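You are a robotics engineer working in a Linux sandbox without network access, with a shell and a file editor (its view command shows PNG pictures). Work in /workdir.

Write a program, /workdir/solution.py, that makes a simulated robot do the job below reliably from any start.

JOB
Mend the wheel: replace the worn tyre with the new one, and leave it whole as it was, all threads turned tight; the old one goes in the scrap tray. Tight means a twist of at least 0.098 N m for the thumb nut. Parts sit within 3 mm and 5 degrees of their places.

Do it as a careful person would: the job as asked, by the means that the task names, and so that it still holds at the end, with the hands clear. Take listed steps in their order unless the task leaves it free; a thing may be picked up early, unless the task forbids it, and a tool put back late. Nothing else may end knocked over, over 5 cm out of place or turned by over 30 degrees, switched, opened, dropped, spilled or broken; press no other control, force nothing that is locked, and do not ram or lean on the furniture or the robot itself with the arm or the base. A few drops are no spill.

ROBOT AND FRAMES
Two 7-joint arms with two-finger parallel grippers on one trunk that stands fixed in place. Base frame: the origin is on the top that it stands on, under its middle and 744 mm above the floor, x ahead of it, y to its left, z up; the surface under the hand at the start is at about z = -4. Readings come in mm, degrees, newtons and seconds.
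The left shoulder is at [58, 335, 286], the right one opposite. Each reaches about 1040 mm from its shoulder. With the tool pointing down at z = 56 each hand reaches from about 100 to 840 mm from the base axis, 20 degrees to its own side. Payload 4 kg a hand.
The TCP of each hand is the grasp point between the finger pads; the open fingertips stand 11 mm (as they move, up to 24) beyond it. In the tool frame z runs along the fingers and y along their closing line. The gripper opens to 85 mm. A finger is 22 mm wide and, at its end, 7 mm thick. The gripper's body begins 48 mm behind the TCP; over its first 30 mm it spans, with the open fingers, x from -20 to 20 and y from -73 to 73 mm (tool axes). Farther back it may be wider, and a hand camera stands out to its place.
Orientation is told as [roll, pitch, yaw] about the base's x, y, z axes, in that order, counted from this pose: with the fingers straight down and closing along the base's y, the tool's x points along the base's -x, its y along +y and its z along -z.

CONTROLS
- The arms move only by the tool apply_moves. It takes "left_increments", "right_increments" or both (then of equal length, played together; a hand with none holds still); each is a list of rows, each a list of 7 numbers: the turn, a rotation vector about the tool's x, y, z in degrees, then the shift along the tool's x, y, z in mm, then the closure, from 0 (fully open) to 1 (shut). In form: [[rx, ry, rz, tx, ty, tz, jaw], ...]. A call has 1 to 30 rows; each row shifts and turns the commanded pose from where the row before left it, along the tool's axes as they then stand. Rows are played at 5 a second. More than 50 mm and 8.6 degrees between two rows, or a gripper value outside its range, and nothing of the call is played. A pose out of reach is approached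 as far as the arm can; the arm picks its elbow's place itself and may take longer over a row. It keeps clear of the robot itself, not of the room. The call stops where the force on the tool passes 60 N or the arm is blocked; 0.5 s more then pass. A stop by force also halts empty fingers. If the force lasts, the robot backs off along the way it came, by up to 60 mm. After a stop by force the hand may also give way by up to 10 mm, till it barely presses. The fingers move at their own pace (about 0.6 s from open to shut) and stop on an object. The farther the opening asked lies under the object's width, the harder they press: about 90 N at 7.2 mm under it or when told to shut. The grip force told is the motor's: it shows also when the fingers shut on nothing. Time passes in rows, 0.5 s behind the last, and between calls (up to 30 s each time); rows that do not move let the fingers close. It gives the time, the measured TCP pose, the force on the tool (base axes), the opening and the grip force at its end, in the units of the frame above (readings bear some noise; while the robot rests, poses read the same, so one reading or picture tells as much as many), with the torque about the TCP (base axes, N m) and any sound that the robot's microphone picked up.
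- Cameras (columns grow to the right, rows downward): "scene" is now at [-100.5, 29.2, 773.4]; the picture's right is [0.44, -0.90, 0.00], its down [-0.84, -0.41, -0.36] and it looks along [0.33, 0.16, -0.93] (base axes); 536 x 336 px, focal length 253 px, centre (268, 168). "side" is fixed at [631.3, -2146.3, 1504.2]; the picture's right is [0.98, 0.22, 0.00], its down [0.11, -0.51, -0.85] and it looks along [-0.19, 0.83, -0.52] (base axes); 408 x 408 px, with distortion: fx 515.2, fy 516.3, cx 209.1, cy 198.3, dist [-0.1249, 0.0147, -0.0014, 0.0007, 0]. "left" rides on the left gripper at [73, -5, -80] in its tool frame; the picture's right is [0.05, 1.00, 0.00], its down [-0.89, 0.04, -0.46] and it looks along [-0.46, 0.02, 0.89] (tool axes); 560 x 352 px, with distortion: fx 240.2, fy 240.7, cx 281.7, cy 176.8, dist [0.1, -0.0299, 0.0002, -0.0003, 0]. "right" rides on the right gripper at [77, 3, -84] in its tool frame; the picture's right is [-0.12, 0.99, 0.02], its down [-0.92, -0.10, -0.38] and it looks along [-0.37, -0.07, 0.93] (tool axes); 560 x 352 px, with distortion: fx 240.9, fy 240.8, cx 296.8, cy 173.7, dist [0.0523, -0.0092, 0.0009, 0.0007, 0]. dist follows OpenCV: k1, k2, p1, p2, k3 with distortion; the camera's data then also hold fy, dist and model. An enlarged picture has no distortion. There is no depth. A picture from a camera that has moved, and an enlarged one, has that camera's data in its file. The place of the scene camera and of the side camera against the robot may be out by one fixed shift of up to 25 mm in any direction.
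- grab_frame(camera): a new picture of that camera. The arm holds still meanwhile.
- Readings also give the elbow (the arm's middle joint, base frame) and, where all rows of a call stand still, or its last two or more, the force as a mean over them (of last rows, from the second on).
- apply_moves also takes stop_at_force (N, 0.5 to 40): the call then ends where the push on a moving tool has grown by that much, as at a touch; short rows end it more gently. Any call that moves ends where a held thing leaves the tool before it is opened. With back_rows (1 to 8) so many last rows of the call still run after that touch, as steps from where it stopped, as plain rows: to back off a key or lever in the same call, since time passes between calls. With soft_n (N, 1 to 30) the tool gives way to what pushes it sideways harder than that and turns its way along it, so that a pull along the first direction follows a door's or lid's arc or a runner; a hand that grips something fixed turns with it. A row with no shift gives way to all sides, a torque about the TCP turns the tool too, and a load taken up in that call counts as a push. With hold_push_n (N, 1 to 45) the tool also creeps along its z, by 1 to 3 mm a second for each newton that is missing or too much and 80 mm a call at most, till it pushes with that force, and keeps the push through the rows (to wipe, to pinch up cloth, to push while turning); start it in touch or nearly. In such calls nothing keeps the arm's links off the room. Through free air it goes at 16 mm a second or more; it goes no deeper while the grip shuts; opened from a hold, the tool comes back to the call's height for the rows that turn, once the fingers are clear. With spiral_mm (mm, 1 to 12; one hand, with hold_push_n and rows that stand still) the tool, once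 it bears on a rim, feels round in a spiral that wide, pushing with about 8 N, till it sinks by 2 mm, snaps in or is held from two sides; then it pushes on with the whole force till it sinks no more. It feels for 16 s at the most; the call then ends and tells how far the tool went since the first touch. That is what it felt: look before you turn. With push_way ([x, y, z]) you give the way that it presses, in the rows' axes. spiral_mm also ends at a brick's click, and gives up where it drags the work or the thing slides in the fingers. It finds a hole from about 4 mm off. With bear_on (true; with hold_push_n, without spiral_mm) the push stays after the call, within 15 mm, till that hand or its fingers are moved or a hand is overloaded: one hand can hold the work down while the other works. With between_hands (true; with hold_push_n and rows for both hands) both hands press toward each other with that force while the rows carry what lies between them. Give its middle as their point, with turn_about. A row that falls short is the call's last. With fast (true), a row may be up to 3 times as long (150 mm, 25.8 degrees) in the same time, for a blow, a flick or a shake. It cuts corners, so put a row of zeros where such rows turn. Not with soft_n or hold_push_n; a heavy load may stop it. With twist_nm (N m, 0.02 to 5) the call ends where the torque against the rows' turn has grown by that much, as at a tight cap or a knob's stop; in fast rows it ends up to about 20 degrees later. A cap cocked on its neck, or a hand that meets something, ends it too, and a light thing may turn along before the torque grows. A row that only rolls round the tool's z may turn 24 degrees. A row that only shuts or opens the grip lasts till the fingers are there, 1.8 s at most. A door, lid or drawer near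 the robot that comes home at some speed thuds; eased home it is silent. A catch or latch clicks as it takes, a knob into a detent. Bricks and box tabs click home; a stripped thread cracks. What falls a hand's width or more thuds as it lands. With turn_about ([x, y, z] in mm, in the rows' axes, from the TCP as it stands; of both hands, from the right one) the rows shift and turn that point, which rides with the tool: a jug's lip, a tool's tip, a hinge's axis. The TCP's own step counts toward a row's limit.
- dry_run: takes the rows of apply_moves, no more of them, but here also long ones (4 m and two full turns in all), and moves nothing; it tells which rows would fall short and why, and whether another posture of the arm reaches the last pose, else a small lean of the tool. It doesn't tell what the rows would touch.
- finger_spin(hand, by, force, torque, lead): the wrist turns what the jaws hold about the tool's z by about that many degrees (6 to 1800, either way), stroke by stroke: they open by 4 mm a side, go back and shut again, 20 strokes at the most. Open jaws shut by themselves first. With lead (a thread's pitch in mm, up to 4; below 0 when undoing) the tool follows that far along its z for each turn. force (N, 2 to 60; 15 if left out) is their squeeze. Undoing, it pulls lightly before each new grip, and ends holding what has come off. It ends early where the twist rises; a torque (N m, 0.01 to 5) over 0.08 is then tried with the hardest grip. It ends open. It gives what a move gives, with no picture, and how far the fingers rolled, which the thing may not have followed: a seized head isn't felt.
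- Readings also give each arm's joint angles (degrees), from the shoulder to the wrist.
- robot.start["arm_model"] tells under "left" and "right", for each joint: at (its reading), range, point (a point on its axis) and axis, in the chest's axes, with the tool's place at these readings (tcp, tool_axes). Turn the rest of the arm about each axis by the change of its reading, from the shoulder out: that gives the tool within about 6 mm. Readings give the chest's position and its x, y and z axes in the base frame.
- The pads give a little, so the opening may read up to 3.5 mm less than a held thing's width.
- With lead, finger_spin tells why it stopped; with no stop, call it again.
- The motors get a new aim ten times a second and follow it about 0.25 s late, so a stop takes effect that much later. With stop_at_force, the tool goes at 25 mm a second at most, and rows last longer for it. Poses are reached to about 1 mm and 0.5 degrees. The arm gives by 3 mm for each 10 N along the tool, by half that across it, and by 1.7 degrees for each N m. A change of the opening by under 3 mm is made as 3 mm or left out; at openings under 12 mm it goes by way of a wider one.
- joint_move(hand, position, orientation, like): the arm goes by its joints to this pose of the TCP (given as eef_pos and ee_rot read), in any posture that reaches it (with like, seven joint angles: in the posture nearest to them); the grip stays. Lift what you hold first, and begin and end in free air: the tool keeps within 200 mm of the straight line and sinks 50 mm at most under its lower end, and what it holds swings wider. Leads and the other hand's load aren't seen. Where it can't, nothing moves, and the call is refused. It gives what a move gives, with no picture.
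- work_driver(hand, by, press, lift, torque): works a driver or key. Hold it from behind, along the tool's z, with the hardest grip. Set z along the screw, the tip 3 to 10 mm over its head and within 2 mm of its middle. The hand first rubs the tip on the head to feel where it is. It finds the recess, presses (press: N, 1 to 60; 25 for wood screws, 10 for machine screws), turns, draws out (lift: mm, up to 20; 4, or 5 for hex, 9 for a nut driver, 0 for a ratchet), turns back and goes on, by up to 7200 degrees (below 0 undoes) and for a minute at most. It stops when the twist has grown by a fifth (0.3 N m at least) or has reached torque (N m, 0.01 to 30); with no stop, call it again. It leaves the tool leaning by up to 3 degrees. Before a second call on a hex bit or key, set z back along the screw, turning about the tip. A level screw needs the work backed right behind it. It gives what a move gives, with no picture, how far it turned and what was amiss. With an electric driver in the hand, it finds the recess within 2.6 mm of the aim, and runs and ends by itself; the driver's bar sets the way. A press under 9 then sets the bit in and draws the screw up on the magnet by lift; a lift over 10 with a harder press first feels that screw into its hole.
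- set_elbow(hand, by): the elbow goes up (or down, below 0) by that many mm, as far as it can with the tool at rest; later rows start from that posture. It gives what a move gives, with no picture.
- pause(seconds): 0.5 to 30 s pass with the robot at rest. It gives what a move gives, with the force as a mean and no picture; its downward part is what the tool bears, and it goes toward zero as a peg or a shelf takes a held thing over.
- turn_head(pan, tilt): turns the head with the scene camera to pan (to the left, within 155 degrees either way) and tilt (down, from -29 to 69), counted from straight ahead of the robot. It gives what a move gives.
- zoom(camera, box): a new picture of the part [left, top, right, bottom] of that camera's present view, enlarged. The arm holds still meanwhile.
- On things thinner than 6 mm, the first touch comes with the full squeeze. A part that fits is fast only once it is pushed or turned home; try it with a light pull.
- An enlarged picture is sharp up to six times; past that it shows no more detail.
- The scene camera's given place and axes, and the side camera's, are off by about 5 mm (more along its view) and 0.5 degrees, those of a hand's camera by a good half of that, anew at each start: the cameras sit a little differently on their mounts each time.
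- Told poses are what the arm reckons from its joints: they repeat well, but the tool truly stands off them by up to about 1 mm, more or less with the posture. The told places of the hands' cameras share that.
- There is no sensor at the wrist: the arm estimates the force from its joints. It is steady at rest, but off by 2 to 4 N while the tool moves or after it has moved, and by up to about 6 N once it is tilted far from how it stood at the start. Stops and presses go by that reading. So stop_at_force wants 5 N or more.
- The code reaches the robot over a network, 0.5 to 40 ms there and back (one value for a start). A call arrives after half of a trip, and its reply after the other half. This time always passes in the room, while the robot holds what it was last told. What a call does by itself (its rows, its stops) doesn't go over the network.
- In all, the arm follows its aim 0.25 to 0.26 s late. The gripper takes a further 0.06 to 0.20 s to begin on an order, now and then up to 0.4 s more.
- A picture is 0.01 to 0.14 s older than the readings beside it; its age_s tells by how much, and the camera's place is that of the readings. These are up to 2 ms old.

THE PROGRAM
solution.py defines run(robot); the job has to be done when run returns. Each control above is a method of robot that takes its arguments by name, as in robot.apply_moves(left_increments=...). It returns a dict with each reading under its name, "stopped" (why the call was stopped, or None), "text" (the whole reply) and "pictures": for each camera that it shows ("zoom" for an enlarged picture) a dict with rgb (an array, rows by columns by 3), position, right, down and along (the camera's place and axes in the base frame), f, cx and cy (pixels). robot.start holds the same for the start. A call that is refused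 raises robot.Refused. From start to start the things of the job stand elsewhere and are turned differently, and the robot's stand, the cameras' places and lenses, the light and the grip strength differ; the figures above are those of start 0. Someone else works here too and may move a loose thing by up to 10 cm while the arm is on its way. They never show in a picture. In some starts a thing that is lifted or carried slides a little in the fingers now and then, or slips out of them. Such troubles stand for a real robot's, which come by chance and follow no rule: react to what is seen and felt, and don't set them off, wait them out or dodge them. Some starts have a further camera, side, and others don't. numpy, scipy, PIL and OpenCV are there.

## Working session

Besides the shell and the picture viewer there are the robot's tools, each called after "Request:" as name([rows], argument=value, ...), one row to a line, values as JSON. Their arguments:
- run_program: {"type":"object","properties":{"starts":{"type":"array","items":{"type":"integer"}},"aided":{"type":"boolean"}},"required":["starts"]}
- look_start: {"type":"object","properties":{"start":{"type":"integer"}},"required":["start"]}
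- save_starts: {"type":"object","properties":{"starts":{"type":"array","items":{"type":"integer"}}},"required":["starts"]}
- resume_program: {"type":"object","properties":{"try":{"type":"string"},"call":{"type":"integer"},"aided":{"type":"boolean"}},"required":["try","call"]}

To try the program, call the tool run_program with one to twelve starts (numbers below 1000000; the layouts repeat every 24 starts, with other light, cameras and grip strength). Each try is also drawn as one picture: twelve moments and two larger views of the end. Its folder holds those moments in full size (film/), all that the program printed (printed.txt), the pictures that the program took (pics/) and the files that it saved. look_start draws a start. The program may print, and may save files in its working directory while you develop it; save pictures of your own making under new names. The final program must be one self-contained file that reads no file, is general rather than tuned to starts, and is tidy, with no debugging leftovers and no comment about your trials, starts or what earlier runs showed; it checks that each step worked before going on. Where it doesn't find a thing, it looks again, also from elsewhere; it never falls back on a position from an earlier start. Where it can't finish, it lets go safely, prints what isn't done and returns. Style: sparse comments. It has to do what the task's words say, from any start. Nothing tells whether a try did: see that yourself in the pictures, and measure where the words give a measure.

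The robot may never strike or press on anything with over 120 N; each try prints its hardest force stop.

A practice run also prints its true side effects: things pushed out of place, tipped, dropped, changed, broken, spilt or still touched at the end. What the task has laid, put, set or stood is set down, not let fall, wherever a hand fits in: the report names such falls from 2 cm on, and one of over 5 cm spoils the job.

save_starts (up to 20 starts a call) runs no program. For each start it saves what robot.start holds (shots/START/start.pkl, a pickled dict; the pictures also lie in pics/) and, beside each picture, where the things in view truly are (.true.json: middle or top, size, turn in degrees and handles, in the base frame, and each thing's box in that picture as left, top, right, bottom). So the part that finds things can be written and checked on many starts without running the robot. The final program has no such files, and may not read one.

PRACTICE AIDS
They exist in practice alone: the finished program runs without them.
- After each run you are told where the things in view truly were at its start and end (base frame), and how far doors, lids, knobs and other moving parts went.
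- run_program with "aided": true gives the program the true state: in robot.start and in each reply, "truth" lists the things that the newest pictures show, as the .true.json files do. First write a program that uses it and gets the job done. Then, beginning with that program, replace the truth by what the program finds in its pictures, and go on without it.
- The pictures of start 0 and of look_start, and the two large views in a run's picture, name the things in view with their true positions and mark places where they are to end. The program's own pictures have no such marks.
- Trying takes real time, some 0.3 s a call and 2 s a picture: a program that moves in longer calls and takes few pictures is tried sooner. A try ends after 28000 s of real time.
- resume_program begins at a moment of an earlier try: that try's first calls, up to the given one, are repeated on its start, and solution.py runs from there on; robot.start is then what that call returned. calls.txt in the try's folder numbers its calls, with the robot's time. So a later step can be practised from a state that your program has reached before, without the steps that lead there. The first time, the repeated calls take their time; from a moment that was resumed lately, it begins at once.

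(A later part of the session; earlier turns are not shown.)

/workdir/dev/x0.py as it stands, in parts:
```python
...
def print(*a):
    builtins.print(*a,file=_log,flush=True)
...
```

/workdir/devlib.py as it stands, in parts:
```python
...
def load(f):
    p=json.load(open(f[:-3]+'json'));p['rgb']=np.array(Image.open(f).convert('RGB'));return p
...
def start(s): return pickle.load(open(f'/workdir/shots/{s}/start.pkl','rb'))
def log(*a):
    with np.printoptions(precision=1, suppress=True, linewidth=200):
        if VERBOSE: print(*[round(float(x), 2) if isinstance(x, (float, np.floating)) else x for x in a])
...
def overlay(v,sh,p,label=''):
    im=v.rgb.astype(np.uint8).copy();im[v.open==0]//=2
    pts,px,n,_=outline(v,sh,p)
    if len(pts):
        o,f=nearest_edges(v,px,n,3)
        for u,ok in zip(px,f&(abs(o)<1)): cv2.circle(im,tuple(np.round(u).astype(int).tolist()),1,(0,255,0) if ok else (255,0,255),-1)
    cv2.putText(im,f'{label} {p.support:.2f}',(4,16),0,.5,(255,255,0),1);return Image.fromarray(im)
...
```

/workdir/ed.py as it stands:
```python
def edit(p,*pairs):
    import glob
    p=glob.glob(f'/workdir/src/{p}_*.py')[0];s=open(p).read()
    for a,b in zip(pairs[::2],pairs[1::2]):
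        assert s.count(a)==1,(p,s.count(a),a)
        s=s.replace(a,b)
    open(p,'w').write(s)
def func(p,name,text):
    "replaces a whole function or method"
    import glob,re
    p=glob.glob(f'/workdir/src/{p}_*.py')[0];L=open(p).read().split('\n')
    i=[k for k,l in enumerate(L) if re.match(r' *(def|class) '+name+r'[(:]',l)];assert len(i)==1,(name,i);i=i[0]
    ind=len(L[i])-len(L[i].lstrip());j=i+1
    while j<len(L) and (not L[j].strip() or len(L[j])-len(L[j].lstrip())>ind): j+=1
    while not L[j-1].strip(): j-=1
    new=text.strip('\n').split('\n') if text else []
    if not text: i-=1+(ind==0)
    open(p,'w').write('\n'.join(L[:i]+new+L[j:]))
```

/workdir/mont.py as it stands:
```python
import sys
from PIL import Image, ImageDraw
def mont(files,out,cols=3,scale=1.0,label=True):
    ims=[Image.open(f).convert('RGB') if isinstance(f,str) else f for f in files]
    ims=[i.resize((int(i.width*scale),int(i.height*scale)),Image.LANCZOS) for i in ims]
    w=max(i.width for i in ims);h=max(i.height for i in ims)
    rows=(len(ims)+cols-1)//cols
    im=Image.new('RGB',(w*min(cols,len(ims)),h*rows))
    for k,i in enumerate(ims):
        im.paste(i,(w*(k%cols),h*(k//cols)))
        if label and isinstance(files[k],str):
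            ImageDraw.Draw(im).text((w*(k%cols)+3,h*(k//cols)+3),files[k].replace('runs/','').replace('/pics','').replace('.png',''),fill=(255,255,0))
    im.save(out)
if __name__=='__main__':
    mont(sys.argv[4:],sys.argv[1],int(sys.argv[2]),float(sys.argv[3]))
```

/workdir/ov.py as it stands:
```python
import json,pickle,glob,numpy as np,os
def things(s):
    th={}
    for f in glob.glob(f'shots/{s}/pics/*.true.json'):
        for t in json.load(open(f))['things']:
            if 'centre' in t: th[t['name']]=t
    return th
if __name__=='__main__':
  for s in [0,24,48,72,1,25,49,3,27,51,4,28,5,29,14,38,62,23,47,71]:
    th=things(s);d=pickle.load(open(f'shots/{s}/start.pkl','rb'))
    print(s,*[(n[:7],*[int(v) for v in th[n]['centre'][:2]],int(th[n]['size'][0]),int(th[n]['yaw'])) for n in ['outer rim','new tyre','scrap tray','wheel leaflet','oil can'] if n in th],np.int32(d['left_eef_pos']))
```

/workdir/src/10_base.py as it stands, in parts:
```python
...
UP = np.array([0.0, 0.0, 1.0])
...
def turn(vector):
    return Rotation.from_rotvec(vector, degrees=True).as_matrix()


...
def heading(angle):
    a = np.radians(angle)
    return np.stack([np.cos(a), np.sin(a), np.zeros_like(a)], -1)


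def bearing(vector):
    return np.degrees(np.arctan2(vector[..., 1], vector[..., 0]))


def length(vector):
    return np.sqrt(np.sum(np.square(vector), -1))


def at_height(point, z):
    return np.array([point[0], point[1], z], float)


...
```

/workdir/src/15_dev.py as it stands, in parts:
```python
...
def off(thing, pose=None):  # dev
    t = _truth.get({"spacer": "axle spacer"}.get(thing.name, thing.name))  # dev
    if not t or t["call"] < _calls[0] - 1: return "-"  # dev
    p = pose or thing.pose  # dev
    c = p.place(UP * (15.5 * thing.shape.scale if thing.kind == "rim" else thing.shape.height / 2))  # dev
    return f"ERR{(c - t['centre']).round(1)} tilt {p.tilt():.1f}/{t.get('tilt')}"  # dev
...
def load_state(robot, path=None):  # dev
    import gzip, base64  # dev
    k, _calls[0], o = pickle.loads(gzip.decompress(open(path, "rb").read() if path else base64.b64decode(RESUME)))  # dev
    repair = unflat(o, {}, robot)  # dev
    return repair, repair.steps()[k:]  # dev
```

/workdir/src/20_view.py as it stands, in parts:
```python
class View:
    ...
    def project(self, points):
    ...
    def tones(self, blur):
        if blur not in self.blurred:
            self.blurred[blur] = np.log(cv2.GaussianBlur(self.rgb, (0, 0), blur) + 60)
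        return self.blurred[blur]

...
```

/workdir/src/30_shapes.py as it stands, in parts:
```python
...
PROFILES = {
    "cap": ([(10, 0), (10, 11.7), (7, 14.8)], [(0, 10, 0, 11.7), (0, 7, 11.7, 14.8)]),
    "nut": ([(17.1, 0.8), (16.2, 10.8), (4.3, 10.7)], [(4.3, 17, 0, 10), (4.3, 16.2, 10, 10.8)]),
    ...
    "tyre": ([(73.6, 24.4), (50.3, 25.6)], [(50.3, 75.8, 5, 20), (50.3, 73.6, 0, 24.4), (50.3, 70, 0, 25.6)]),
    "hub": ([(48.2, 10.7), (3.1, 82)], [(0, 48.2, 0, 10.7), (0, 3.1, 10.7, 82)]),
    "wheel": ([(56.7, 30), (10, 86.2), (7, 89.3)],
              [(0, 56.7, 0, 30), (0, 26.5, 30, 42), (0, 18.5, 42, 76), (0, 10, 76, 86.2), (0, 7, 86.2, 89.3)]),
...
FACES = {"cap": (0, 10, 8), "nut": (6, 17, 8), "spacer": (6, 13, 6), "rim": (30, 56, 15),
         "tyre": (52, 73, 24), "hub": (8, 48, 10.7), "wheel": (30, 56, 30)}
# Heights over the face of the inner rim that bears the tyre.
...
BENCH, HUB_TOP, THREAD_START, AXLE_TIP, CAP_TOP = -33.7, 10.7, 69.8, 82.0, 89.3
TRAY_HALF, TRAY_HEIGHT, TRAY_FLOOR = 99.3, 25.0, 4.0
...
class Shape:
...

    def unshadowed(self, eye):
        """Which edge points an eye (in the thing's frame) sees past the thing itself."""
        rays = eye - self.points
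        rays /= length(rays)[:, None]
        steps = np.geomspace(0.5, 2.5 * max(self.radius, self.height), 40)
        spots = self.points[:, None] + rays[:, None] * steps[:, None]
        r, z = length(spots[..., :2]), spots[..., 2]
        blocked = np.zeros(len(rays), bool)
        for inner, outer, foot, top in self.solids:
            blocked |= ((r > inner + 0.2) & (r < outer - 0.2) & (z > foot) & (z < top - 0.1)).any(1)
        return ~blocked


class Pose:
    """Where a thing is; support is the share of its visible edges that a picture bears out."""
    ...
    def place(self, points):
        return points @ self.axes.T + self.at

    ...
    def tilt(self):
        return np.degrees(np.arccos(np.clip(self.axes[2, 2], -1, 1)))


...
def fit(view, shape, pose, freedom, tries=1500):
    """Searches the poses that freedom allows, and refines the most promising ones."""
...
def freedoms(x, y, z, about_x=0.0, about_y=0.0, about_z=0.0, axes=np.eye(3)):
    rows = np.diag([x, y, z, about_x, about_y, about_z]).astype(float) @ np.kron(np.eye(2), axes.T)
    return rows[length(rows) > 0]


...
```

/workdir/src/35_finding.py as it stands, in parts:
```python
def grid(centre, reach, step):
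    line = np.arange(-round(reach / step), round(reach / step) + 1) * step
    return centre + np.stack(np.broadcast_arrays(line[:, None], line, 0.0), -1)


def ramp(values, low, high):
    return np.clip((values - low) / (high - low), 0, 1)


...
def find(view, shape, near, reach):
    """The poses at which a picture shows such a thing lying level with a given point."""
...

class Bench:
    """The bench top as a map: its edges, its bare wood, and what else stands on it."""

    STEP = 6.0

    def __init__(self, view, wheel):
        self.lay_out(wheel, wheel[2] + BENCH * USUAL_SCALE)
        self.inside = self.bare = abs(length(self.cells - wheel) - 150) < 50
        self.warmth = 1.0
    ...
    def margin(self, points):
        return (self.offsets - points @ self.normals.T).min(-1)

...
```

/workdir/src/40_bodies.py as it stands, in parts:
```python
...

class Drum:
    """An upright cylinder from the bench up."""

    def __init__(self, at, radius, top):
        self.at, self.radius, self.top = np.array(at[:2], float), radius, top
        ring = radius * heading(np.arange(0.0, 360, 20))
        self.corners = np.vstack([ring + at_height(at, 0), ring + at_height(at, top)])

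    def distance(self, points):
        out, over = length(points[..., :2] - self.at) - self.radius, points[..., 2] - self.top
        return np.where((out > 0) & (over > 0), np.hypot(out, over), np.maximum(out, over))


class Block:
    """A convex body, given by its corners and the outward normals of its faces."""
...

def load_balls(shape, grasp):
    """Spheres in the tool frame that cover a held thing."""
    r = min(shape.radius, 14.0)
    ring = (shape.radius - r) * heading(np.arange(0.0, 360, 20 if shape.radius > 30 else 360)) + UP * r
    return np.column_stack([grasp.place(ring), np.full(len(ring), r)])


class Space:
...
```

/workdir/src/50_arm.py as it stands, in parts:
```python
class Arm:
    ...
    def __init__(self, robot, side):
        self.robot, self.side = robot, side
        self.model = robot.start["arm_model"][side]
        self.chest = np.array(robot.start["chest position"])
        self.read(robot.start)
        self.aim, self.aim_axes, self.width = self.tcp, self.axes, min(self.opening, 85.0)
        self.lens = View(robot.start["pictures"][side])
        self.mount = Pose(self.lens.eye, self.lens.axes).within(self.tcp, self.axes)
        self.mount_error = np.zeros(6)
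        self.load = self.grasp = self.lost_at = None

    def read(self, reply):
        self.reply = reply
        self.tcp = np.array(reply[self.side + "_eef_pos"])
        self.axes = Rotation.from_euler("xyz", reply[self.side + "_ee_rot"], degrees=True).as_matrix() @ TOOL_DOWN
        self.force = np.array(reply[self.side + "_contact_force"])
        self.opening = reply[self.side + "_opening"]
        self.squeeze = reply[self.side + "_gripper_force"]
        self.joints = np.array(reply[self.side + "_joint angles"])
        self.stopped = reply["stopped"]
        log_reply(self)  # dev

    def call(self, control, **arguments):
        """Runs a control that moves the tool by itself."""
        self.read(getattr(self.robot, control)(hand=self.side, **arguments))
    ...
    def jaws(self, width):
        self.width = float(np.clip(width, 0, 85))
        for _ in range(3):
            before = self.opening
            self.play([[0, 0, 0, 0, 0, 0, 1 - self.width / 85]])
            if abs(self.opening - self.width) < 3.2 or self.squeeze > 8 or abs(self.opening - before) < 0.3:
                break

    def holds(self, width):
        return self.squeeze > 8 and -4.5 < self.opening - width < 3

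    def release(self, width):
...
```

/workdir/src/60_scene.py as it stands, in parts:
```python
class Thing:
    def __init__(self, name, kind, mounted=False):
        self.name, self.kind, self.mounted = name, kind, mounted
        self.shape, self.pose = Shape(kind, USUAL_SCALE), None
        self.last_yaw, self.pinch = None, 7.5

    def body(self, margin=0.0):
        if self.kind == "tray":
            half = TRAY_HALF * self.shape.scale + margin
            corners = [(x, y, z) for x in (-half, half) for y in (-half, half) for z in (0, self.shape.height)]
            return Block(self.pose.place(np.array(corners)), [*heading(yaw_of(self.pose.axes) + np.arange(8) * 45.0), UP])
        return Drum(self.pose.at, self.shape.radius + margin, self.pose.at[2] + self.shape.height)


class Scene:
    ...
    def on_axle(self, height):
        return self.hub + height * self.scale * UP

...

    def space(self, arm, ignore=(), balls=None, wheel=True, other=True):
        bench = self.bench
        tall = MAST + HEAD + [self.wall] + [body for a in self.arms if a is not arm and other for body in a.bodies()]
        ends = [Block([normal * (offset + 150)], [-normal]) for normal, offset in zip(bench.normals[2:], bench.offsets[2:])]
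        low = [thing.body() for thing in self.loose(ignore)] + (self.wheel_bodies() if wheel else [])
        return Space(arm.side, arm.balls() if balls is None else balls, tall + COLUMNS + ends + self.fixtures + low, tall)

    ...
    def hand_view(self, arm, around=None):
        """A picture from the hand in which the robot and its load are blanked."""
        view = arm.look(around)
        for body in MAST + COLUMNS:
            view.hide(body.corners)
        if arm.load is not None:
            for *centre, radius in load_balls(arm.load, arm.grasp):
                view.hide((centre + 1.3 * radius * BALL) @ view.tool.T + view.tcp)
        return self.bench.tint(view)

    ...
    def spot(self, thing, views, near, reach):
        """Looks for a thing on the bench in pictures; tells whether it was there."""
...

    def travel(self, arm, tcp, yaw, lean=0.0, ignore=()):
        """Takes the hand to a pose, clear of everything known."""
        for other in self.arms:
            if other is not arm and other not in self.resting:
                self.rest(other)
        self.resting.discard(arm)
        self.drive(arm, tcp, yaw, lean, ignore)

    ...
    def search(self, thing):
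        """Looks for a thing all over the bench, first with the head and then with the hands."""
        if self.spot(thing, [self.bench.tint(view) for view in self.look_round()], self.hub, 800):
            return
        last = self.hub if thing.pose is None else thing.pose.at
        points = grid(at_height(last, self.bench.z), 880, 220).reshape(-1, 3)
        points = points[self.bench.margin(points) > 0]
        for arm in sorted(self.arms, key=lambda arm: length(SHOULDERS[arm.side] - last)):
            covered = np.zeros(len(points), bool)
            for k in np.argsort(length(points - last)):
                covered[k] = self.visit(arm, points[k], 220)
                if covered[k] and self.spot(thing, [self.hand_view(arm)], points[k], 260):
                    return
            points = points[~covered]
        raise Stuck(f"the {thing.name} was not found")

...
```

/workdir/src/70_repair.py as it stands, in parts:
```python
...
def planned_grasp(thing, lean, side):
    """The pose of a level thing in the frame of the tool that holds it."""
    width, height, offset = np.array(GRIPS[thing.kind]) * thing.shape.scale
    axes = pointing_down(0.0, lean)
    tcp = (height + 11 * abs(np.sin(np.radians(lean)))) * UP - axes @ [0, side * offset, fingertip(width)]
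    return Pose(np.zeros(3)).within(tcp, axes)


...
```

View /workdir/m.png

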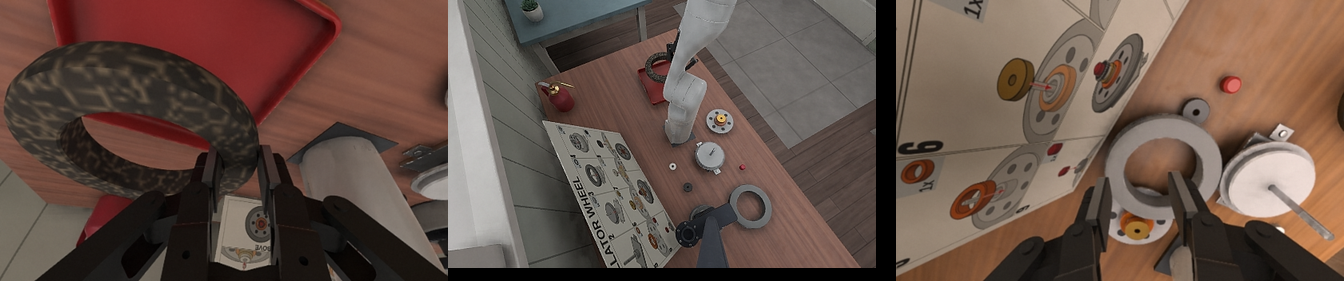

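```bash
cd /workdir && cat >> devlib.py <<'E'
class Still:
    "a robot that only hands out a saved picture"
    class Refused(Exception): pass
    def grab_frame(s,camera): return {'pictures':{camera:s.picture}}
def revive(run,step):
    rb=Still();return load_state(rb,f'/workdir/runs/{run}/state{step:02d}.pkl.gz')[0]
E
cat > t11.py <<'E'
from devlib import *
r=revive('018_start3',5);arm=r.arms[0];arm.opening=25;arm.load=r.worn.shape;arm.grasp=planned_grasp(r.worn,-22,-1)
ims=[]
for n in (241,245,249):
    r.robot.picture=load(f'runs/018_start3/pics/{n}_left.png');v=r.hand_view(arm)
    print(v.wood,r.overviews[0].wood,[(p.at,p.support) for p in find(v,r.tray.shape,r.tray.pose.at,150)])
    p=fit(v,r.tray.shape,r.tray.pose,freedoms(15,15,1,about_z=6));print(r.tray.pose.at,p.at,p.support)
    ims.append(overlay(v,r.tray.shape,p))
mont(ims,'m.png',3,.8)
E
python3 t11.py
```

```text
[4.49 0.55 0.39] [4.6  0.37 0.26] []
[104.6  577.99  -0.35] [111.23 575.22  -2.04] 0.7175925925925926
[4.43 0.56 0.39] [4.6  0.37 0.26] [(array([111.07, 571.05,  -2.23]), np.float64(0.5365495058862152))]
[104.6  577.99  -0.35] [112.09 572.89  -1.72] 0.6944444444444444
[4.42 0.56 0.39] [4.6  0.37 0.26] []
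[104.6  577.99  -0.35] [113.66 576.71  -0.56] 0.4629629629629629
```

View /workdir/m.png

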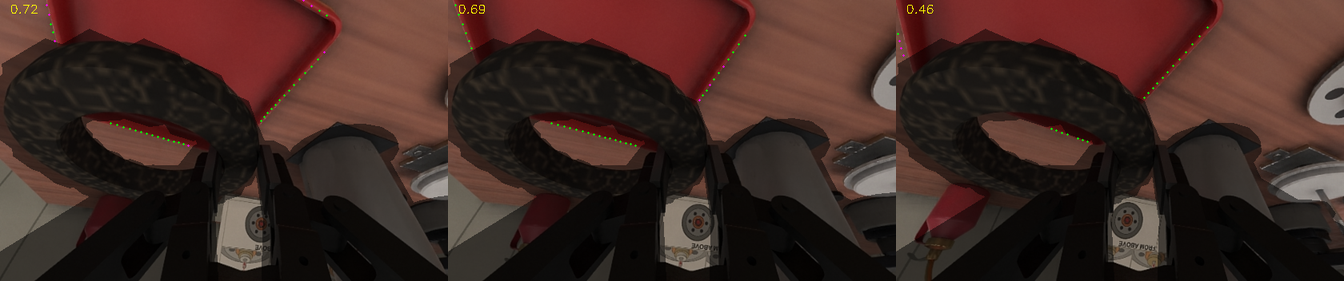

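```bash
cd /workdir && python3 - <<'E'
from ed import *
edit(30,'''"cap": ([(10, 0), (10, 11.7), (7, 14.8)],''','''"cap": ([(10, 0), (10, 11.7), (7, 14.8), (4.3, 0)],''',
'''    "hub": ([(48.2, 10.7), (3.1, 82)], [(0, 48.2, 0, 10.7), (0, 3.1, 10.7, 82)]),\n''','',
''' "hub": (8, 48, 10.7),''','',
'''    def unshadowed(self, eye):''','''    def hull(self):
        ring = heading(np.arange(0.0, 360, 15 if self.radius > 30 else 45))
        return np.vstack([r * ring + z * UP for _, r, *ends in self.solids for z in ends])

    def unshadowed(self, eye):''')
func(30,'freedoms','''
def freedoms(x, y, z, about_x=0.0, about_y=0.0, about_z=0.0, axes=np.eye(3), lever=np.zeros(3)):
    """Shifts along the axes and turns about them; lever leads from the pivot to the thing."""
    rows = np.diag([x, y, z, about_x, about_y, about_z]).astype(float) @ np.kron(np.eye(2), axes.T)
    rows[:, :3] += np.cross(np.radians(rows[:, 3:]), lever)
    return rows[length(rows) > 0]
''')
edit(35,'''class Bench:''','''def edge_maps(view, spread):
    """For eight directions in the picture, the strength of nearby edges that run that way."""
    dy, dx = np.gradient(view.tones(1.5), axis=(0, 1))
    doubled = -np.sum((dx + 1j * dy) ** 2, -1)
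    strength = np.tanh(np.sqrt(abs(doubled)) / 0.03)
    maps = [np.float32(strength * ramp(np.cos(np.angle(doubled) - k * np.pi / 4), 0.4, 0.9)) for k in range(8)]
    return np.array([cv2.blur(cv2.dilate(m, np.ones((spread, spread))), (spread, spread)) - 0.5 * cv2.blur(np.float32(strength), (21, 21))
                     for m in maps])


def find_fallen(view, shape, near, reach, ground):
    """Poses at any tilt for a thing near a point; ground gives the height of what bears it."""
    rng, large = np.random.default_rng(0), shape.radius > 30
    maps = np.where(view.open, edge_maps(view, 7 if large else 3), 0.15)
    maps = np.pad(maps, ((0, 0), (1, 1), (1, 1)))
    some = slice(None, None, len(shape.points) // 36)
    tilts = {"cap": (0, 0, 0, 90, 90, 90, 90, 90, 180), "tyre": (0,), "rim": (0,)}.get(shape.kind, (0, 0, 90))
    tried = []
    for _ in range(24):
        angles = rng.choice(tilts, 4000) + rng.choice((0, 8, 22), 4000) * rng.normal(size=4000)
        axes = turn(heading(rng.uniform(0, 360, 4000)) * angles[:, None]).transpose(0, 2, 1)
        at = at_height(near, 0) + heading(rng.uniform(0, 360, (4000, 1))) * reach * rng.random((4000, 1, 1)) ** 0.7
        hull = at + shape.hull() @ axes
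        at[:, 0, 2] = (ground(hull) - hull[..., 2]).max(1)
        pixels = view.project(at + shape.points[some] @ axes)
        ways = bearing(view.project(at + (shape.points + shape.tangents)[some] @ axes) - pixels)
        x, y = np.moveaxis(np.clip(pixels + 1.5, 0, view.size + 1).astype(int), -1, 0)
        tried += zip(maps[np.round(ways / 22.5).astype(int) % 8, y, x].mean(1), at[:, 0], axes.transpose(0, 2, 1))
    starts, slack = [], 1.5 + 0.05 * shape.radius
    for _, at, axes in sorted(tried, key=lambda entry: -entry[0])[:1500]:
        if len(starts) < 20 and all(length(at - pose.at) > 4 * slack or axes[:, 2] @ pose.axes[:, 2] < 0.9 for pose in starts):
            starts.append(Pose(at, axes))
    poses = [fit(view, shape, pose, freedoms(slack, slack, slack, 7, 7, axes=pose.axes), 500) for pose in starts]
    return [pose for pose in poses if pose.support > 0.55]


class Bench:''')
func(40,'Drum','''
class Drum:
    """An upright cylinder from the bench up, hollow if it has a bore."""

    def __init__(self, at, radius, top, bore=0.0):
        self.at, self.radius, self.top, self.bore = np.array(at[:2], float), radius, top, bore or -np.inf
        ring = radius * heading(np.arange(0.0, 360, 20))
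        self.corners = np.vstack([ring + at_height(at, 0), ring + at_height(at, top)])

    def distance(self, points):
        r = length(points[..., :2] - self.at)
        out, over = np.maximum(r - self.radius, self.bore - r), points[..., 2] - self.top
        return np.where((out > 0) & (over > 0), np.hypot(out, over), np.maximum(out, over))
''')
func(40,'load_balls','''
def load_balls(shape, grasp):
    """Spheres in the tool frame that cover a held thing."""
    r = min(shape.radius, 14.0)
    ring = (shape.radius - r) * heading(np.arange(0.0, 360, 20 if shape.radius > 30 else 360)) + UP * min(r, shape.height / 2)
    return np.column_stack([grasp.place(ring), np.full(len(ring), r)])
''')
edit(50,'''        self.chest = np.array(robot.start["chest position"])
''','''        self.chest = np.array(robot.start["chest position"])
        self.sound = ""
''','''        self.stopped = reply["stopped"]
''','''        self.stopped = reply["stopped"]
        if "heard: " in reply.get("text", ""):
            self.sound = reply["text"].split("heard: ")[1].split("\\n")[0]
''','''    def holds(self, width):
        return self.squeeze > 8 and -4.5 < self.opening - width < 3
''','''    def clasp(self, width, force):
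        """Shuts the fingers on a thing of that width until they press with that force; tells whether they hold it."""
        for pinch in (4.5, 8, 14):
            self.jaws(width - pinch)
            if self.squeeze > force or self.opening < width - 6:
                break
        return self.squeeze > 8 and -4.5 < self.opening - width < 4
''')
edit(60,'''        self.last_yaw, self.pinch = None, 7.5
''','''        self.last_yaw, self.fallen, self.grip = None, False, 55.0 if kind == "cap" else 36.0
''','''    def space(self, arm, ignore''','''    def solids(self, but):
        """The exact bulk of the axle, the inner rim and every part but one."""
        solids = [Drum(self.hub, 3.5, self.on_axle(AXLE_TIP)[2]), Drum(self.hub, 48.2 * self.scale, self.on_axle(HUB_TOP)[2]),
                  Drum(self.hub, 56.7 * self.scale, self.hub[2])]
        return solids + [Drum(thing.pose.at, outer, thing.pose.at[2] + top, inner)
                         for thing in self.things if thing is not but for inner, outer, _, top in thing.shape.solids]

    def ground(self, but, near, reach):
        """A function for the height of whatever would bear a falling thing near a point."""
        cells = grid(at_height(near, self.bench.z), reach + 100, 2.0)
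        heights = self.bench.z + TRAY_FLOOR * (self.tray.body().distance(cells) < 0)
        heights[abs(self.tray.body().distance(cells) + 2) < 2] = self.bench.z + self.tray.shape.height
        for solid in self.solids(but):
            heights = np.where(solid.distance(cells) < 0, np.maximum(heights, solid.top), heights)
        return lambda points: heights[tuple(np.clip((points - cells[0, 0])[..., :2].T / 2 + 0.5, 0, len(cells) - 1).astype(int))].T

    def space(self, arm, ignore''',
'''    def travel(self''','''    def spot_fallen(self, thing, view, near, reach):
        """Like spot, for a thing that may lie tilted or on top of others."""
        others = [other.pose.at for other in self.things if other is not thing and abs(other.shape.radius - thing.shape.radius) < 8]
        poses = [pose for pose in find_fallen(view, thing.shape, near, reach, self.ground(thing, near, reach))
                 if self.bench.margin(pose.at) > 0 and all(length(pose.at - at) > thing.shape.radius for at in others)
                 and all(body.distance(pose.at) > -15 for body in self.fixtures)]
        if poses:
            thing.pose = max(poses, key=lambda pose: pose.support)
            thing.fallen = True
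        log("fallen", thing.name, *([thing.pose.at, thing.pose.support, off(thing)] if poses else ["none"]))  # dev
        dump("fallen_" + thing.name, view=view, shape=thing.shape.__dict__, seen=thing.pose, near=near, truth=dict(_truth), scene=[(t.name, t.pose.at, t.pose.axes, t.mounted) for t in self.things])  # dev
        return bool(poses)

    def travel(self''',
'''                if covered[k] and self.spot(thing, [self.hand_view(arm)], points[k], 260):
                    return
''','''                view = self.hand_view(arm) if covered[k] else None
                if view and (self.spot(thing, [view], points[k], 260) or thing.fallen and self.spot_fallen(thing, view, points[k], 170)):
                    return
''')
E
cat > t12.py <<'E'
from devlib import *
import time
Drum.bore=-np.inf
def dump(*a,**k): pass
import devlib;devlib.dump=dump;devlib.VERBOSE=True
r=revive('018_start10',6);arm=r.arms[0];arm.opening=38.5
r.robot.picture=load('runs/018_start10/pics/337_left.png');v=r.hand_view(arm)
t=time.time();r.spot_fallen(r.new,v,np.array([208,200,0.]),130);print(time.time()-t,r.new.pose.place(UP*12),r.new.pose.tilt())
ims=[overlay(v,r.new.shape,r.new.pose)]
for th in (r.cap,r.nut):
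    at=th.pose.at;t=time.time();r.spot_fallen(th,v,at+(20,50,0),130);print(time.time()-t,th.pose.at-at,th.pose.tilt());ims.append(overlay(v,th.shape,th.pose))
mont(ims,'m.png',3,.8)
E
python3 t12.py
```

```text
fallen new tyre [205.1 187.1   5.8] 0.98 -
1.8147130012512207 [204.95 186.79  17.83] 1.6693670645348784
fallen axle cap [177.8  63.3  -5.9] 0.94 -
1.4293737411499023 [-1.73  2.18  0.87] 3.9654017535375985
fallen thumb nut [287.2 115.1  11.9] 0.92 -
1.474151849746704 [ 71.23 -17.97  18.58] 85.08482697655175
```

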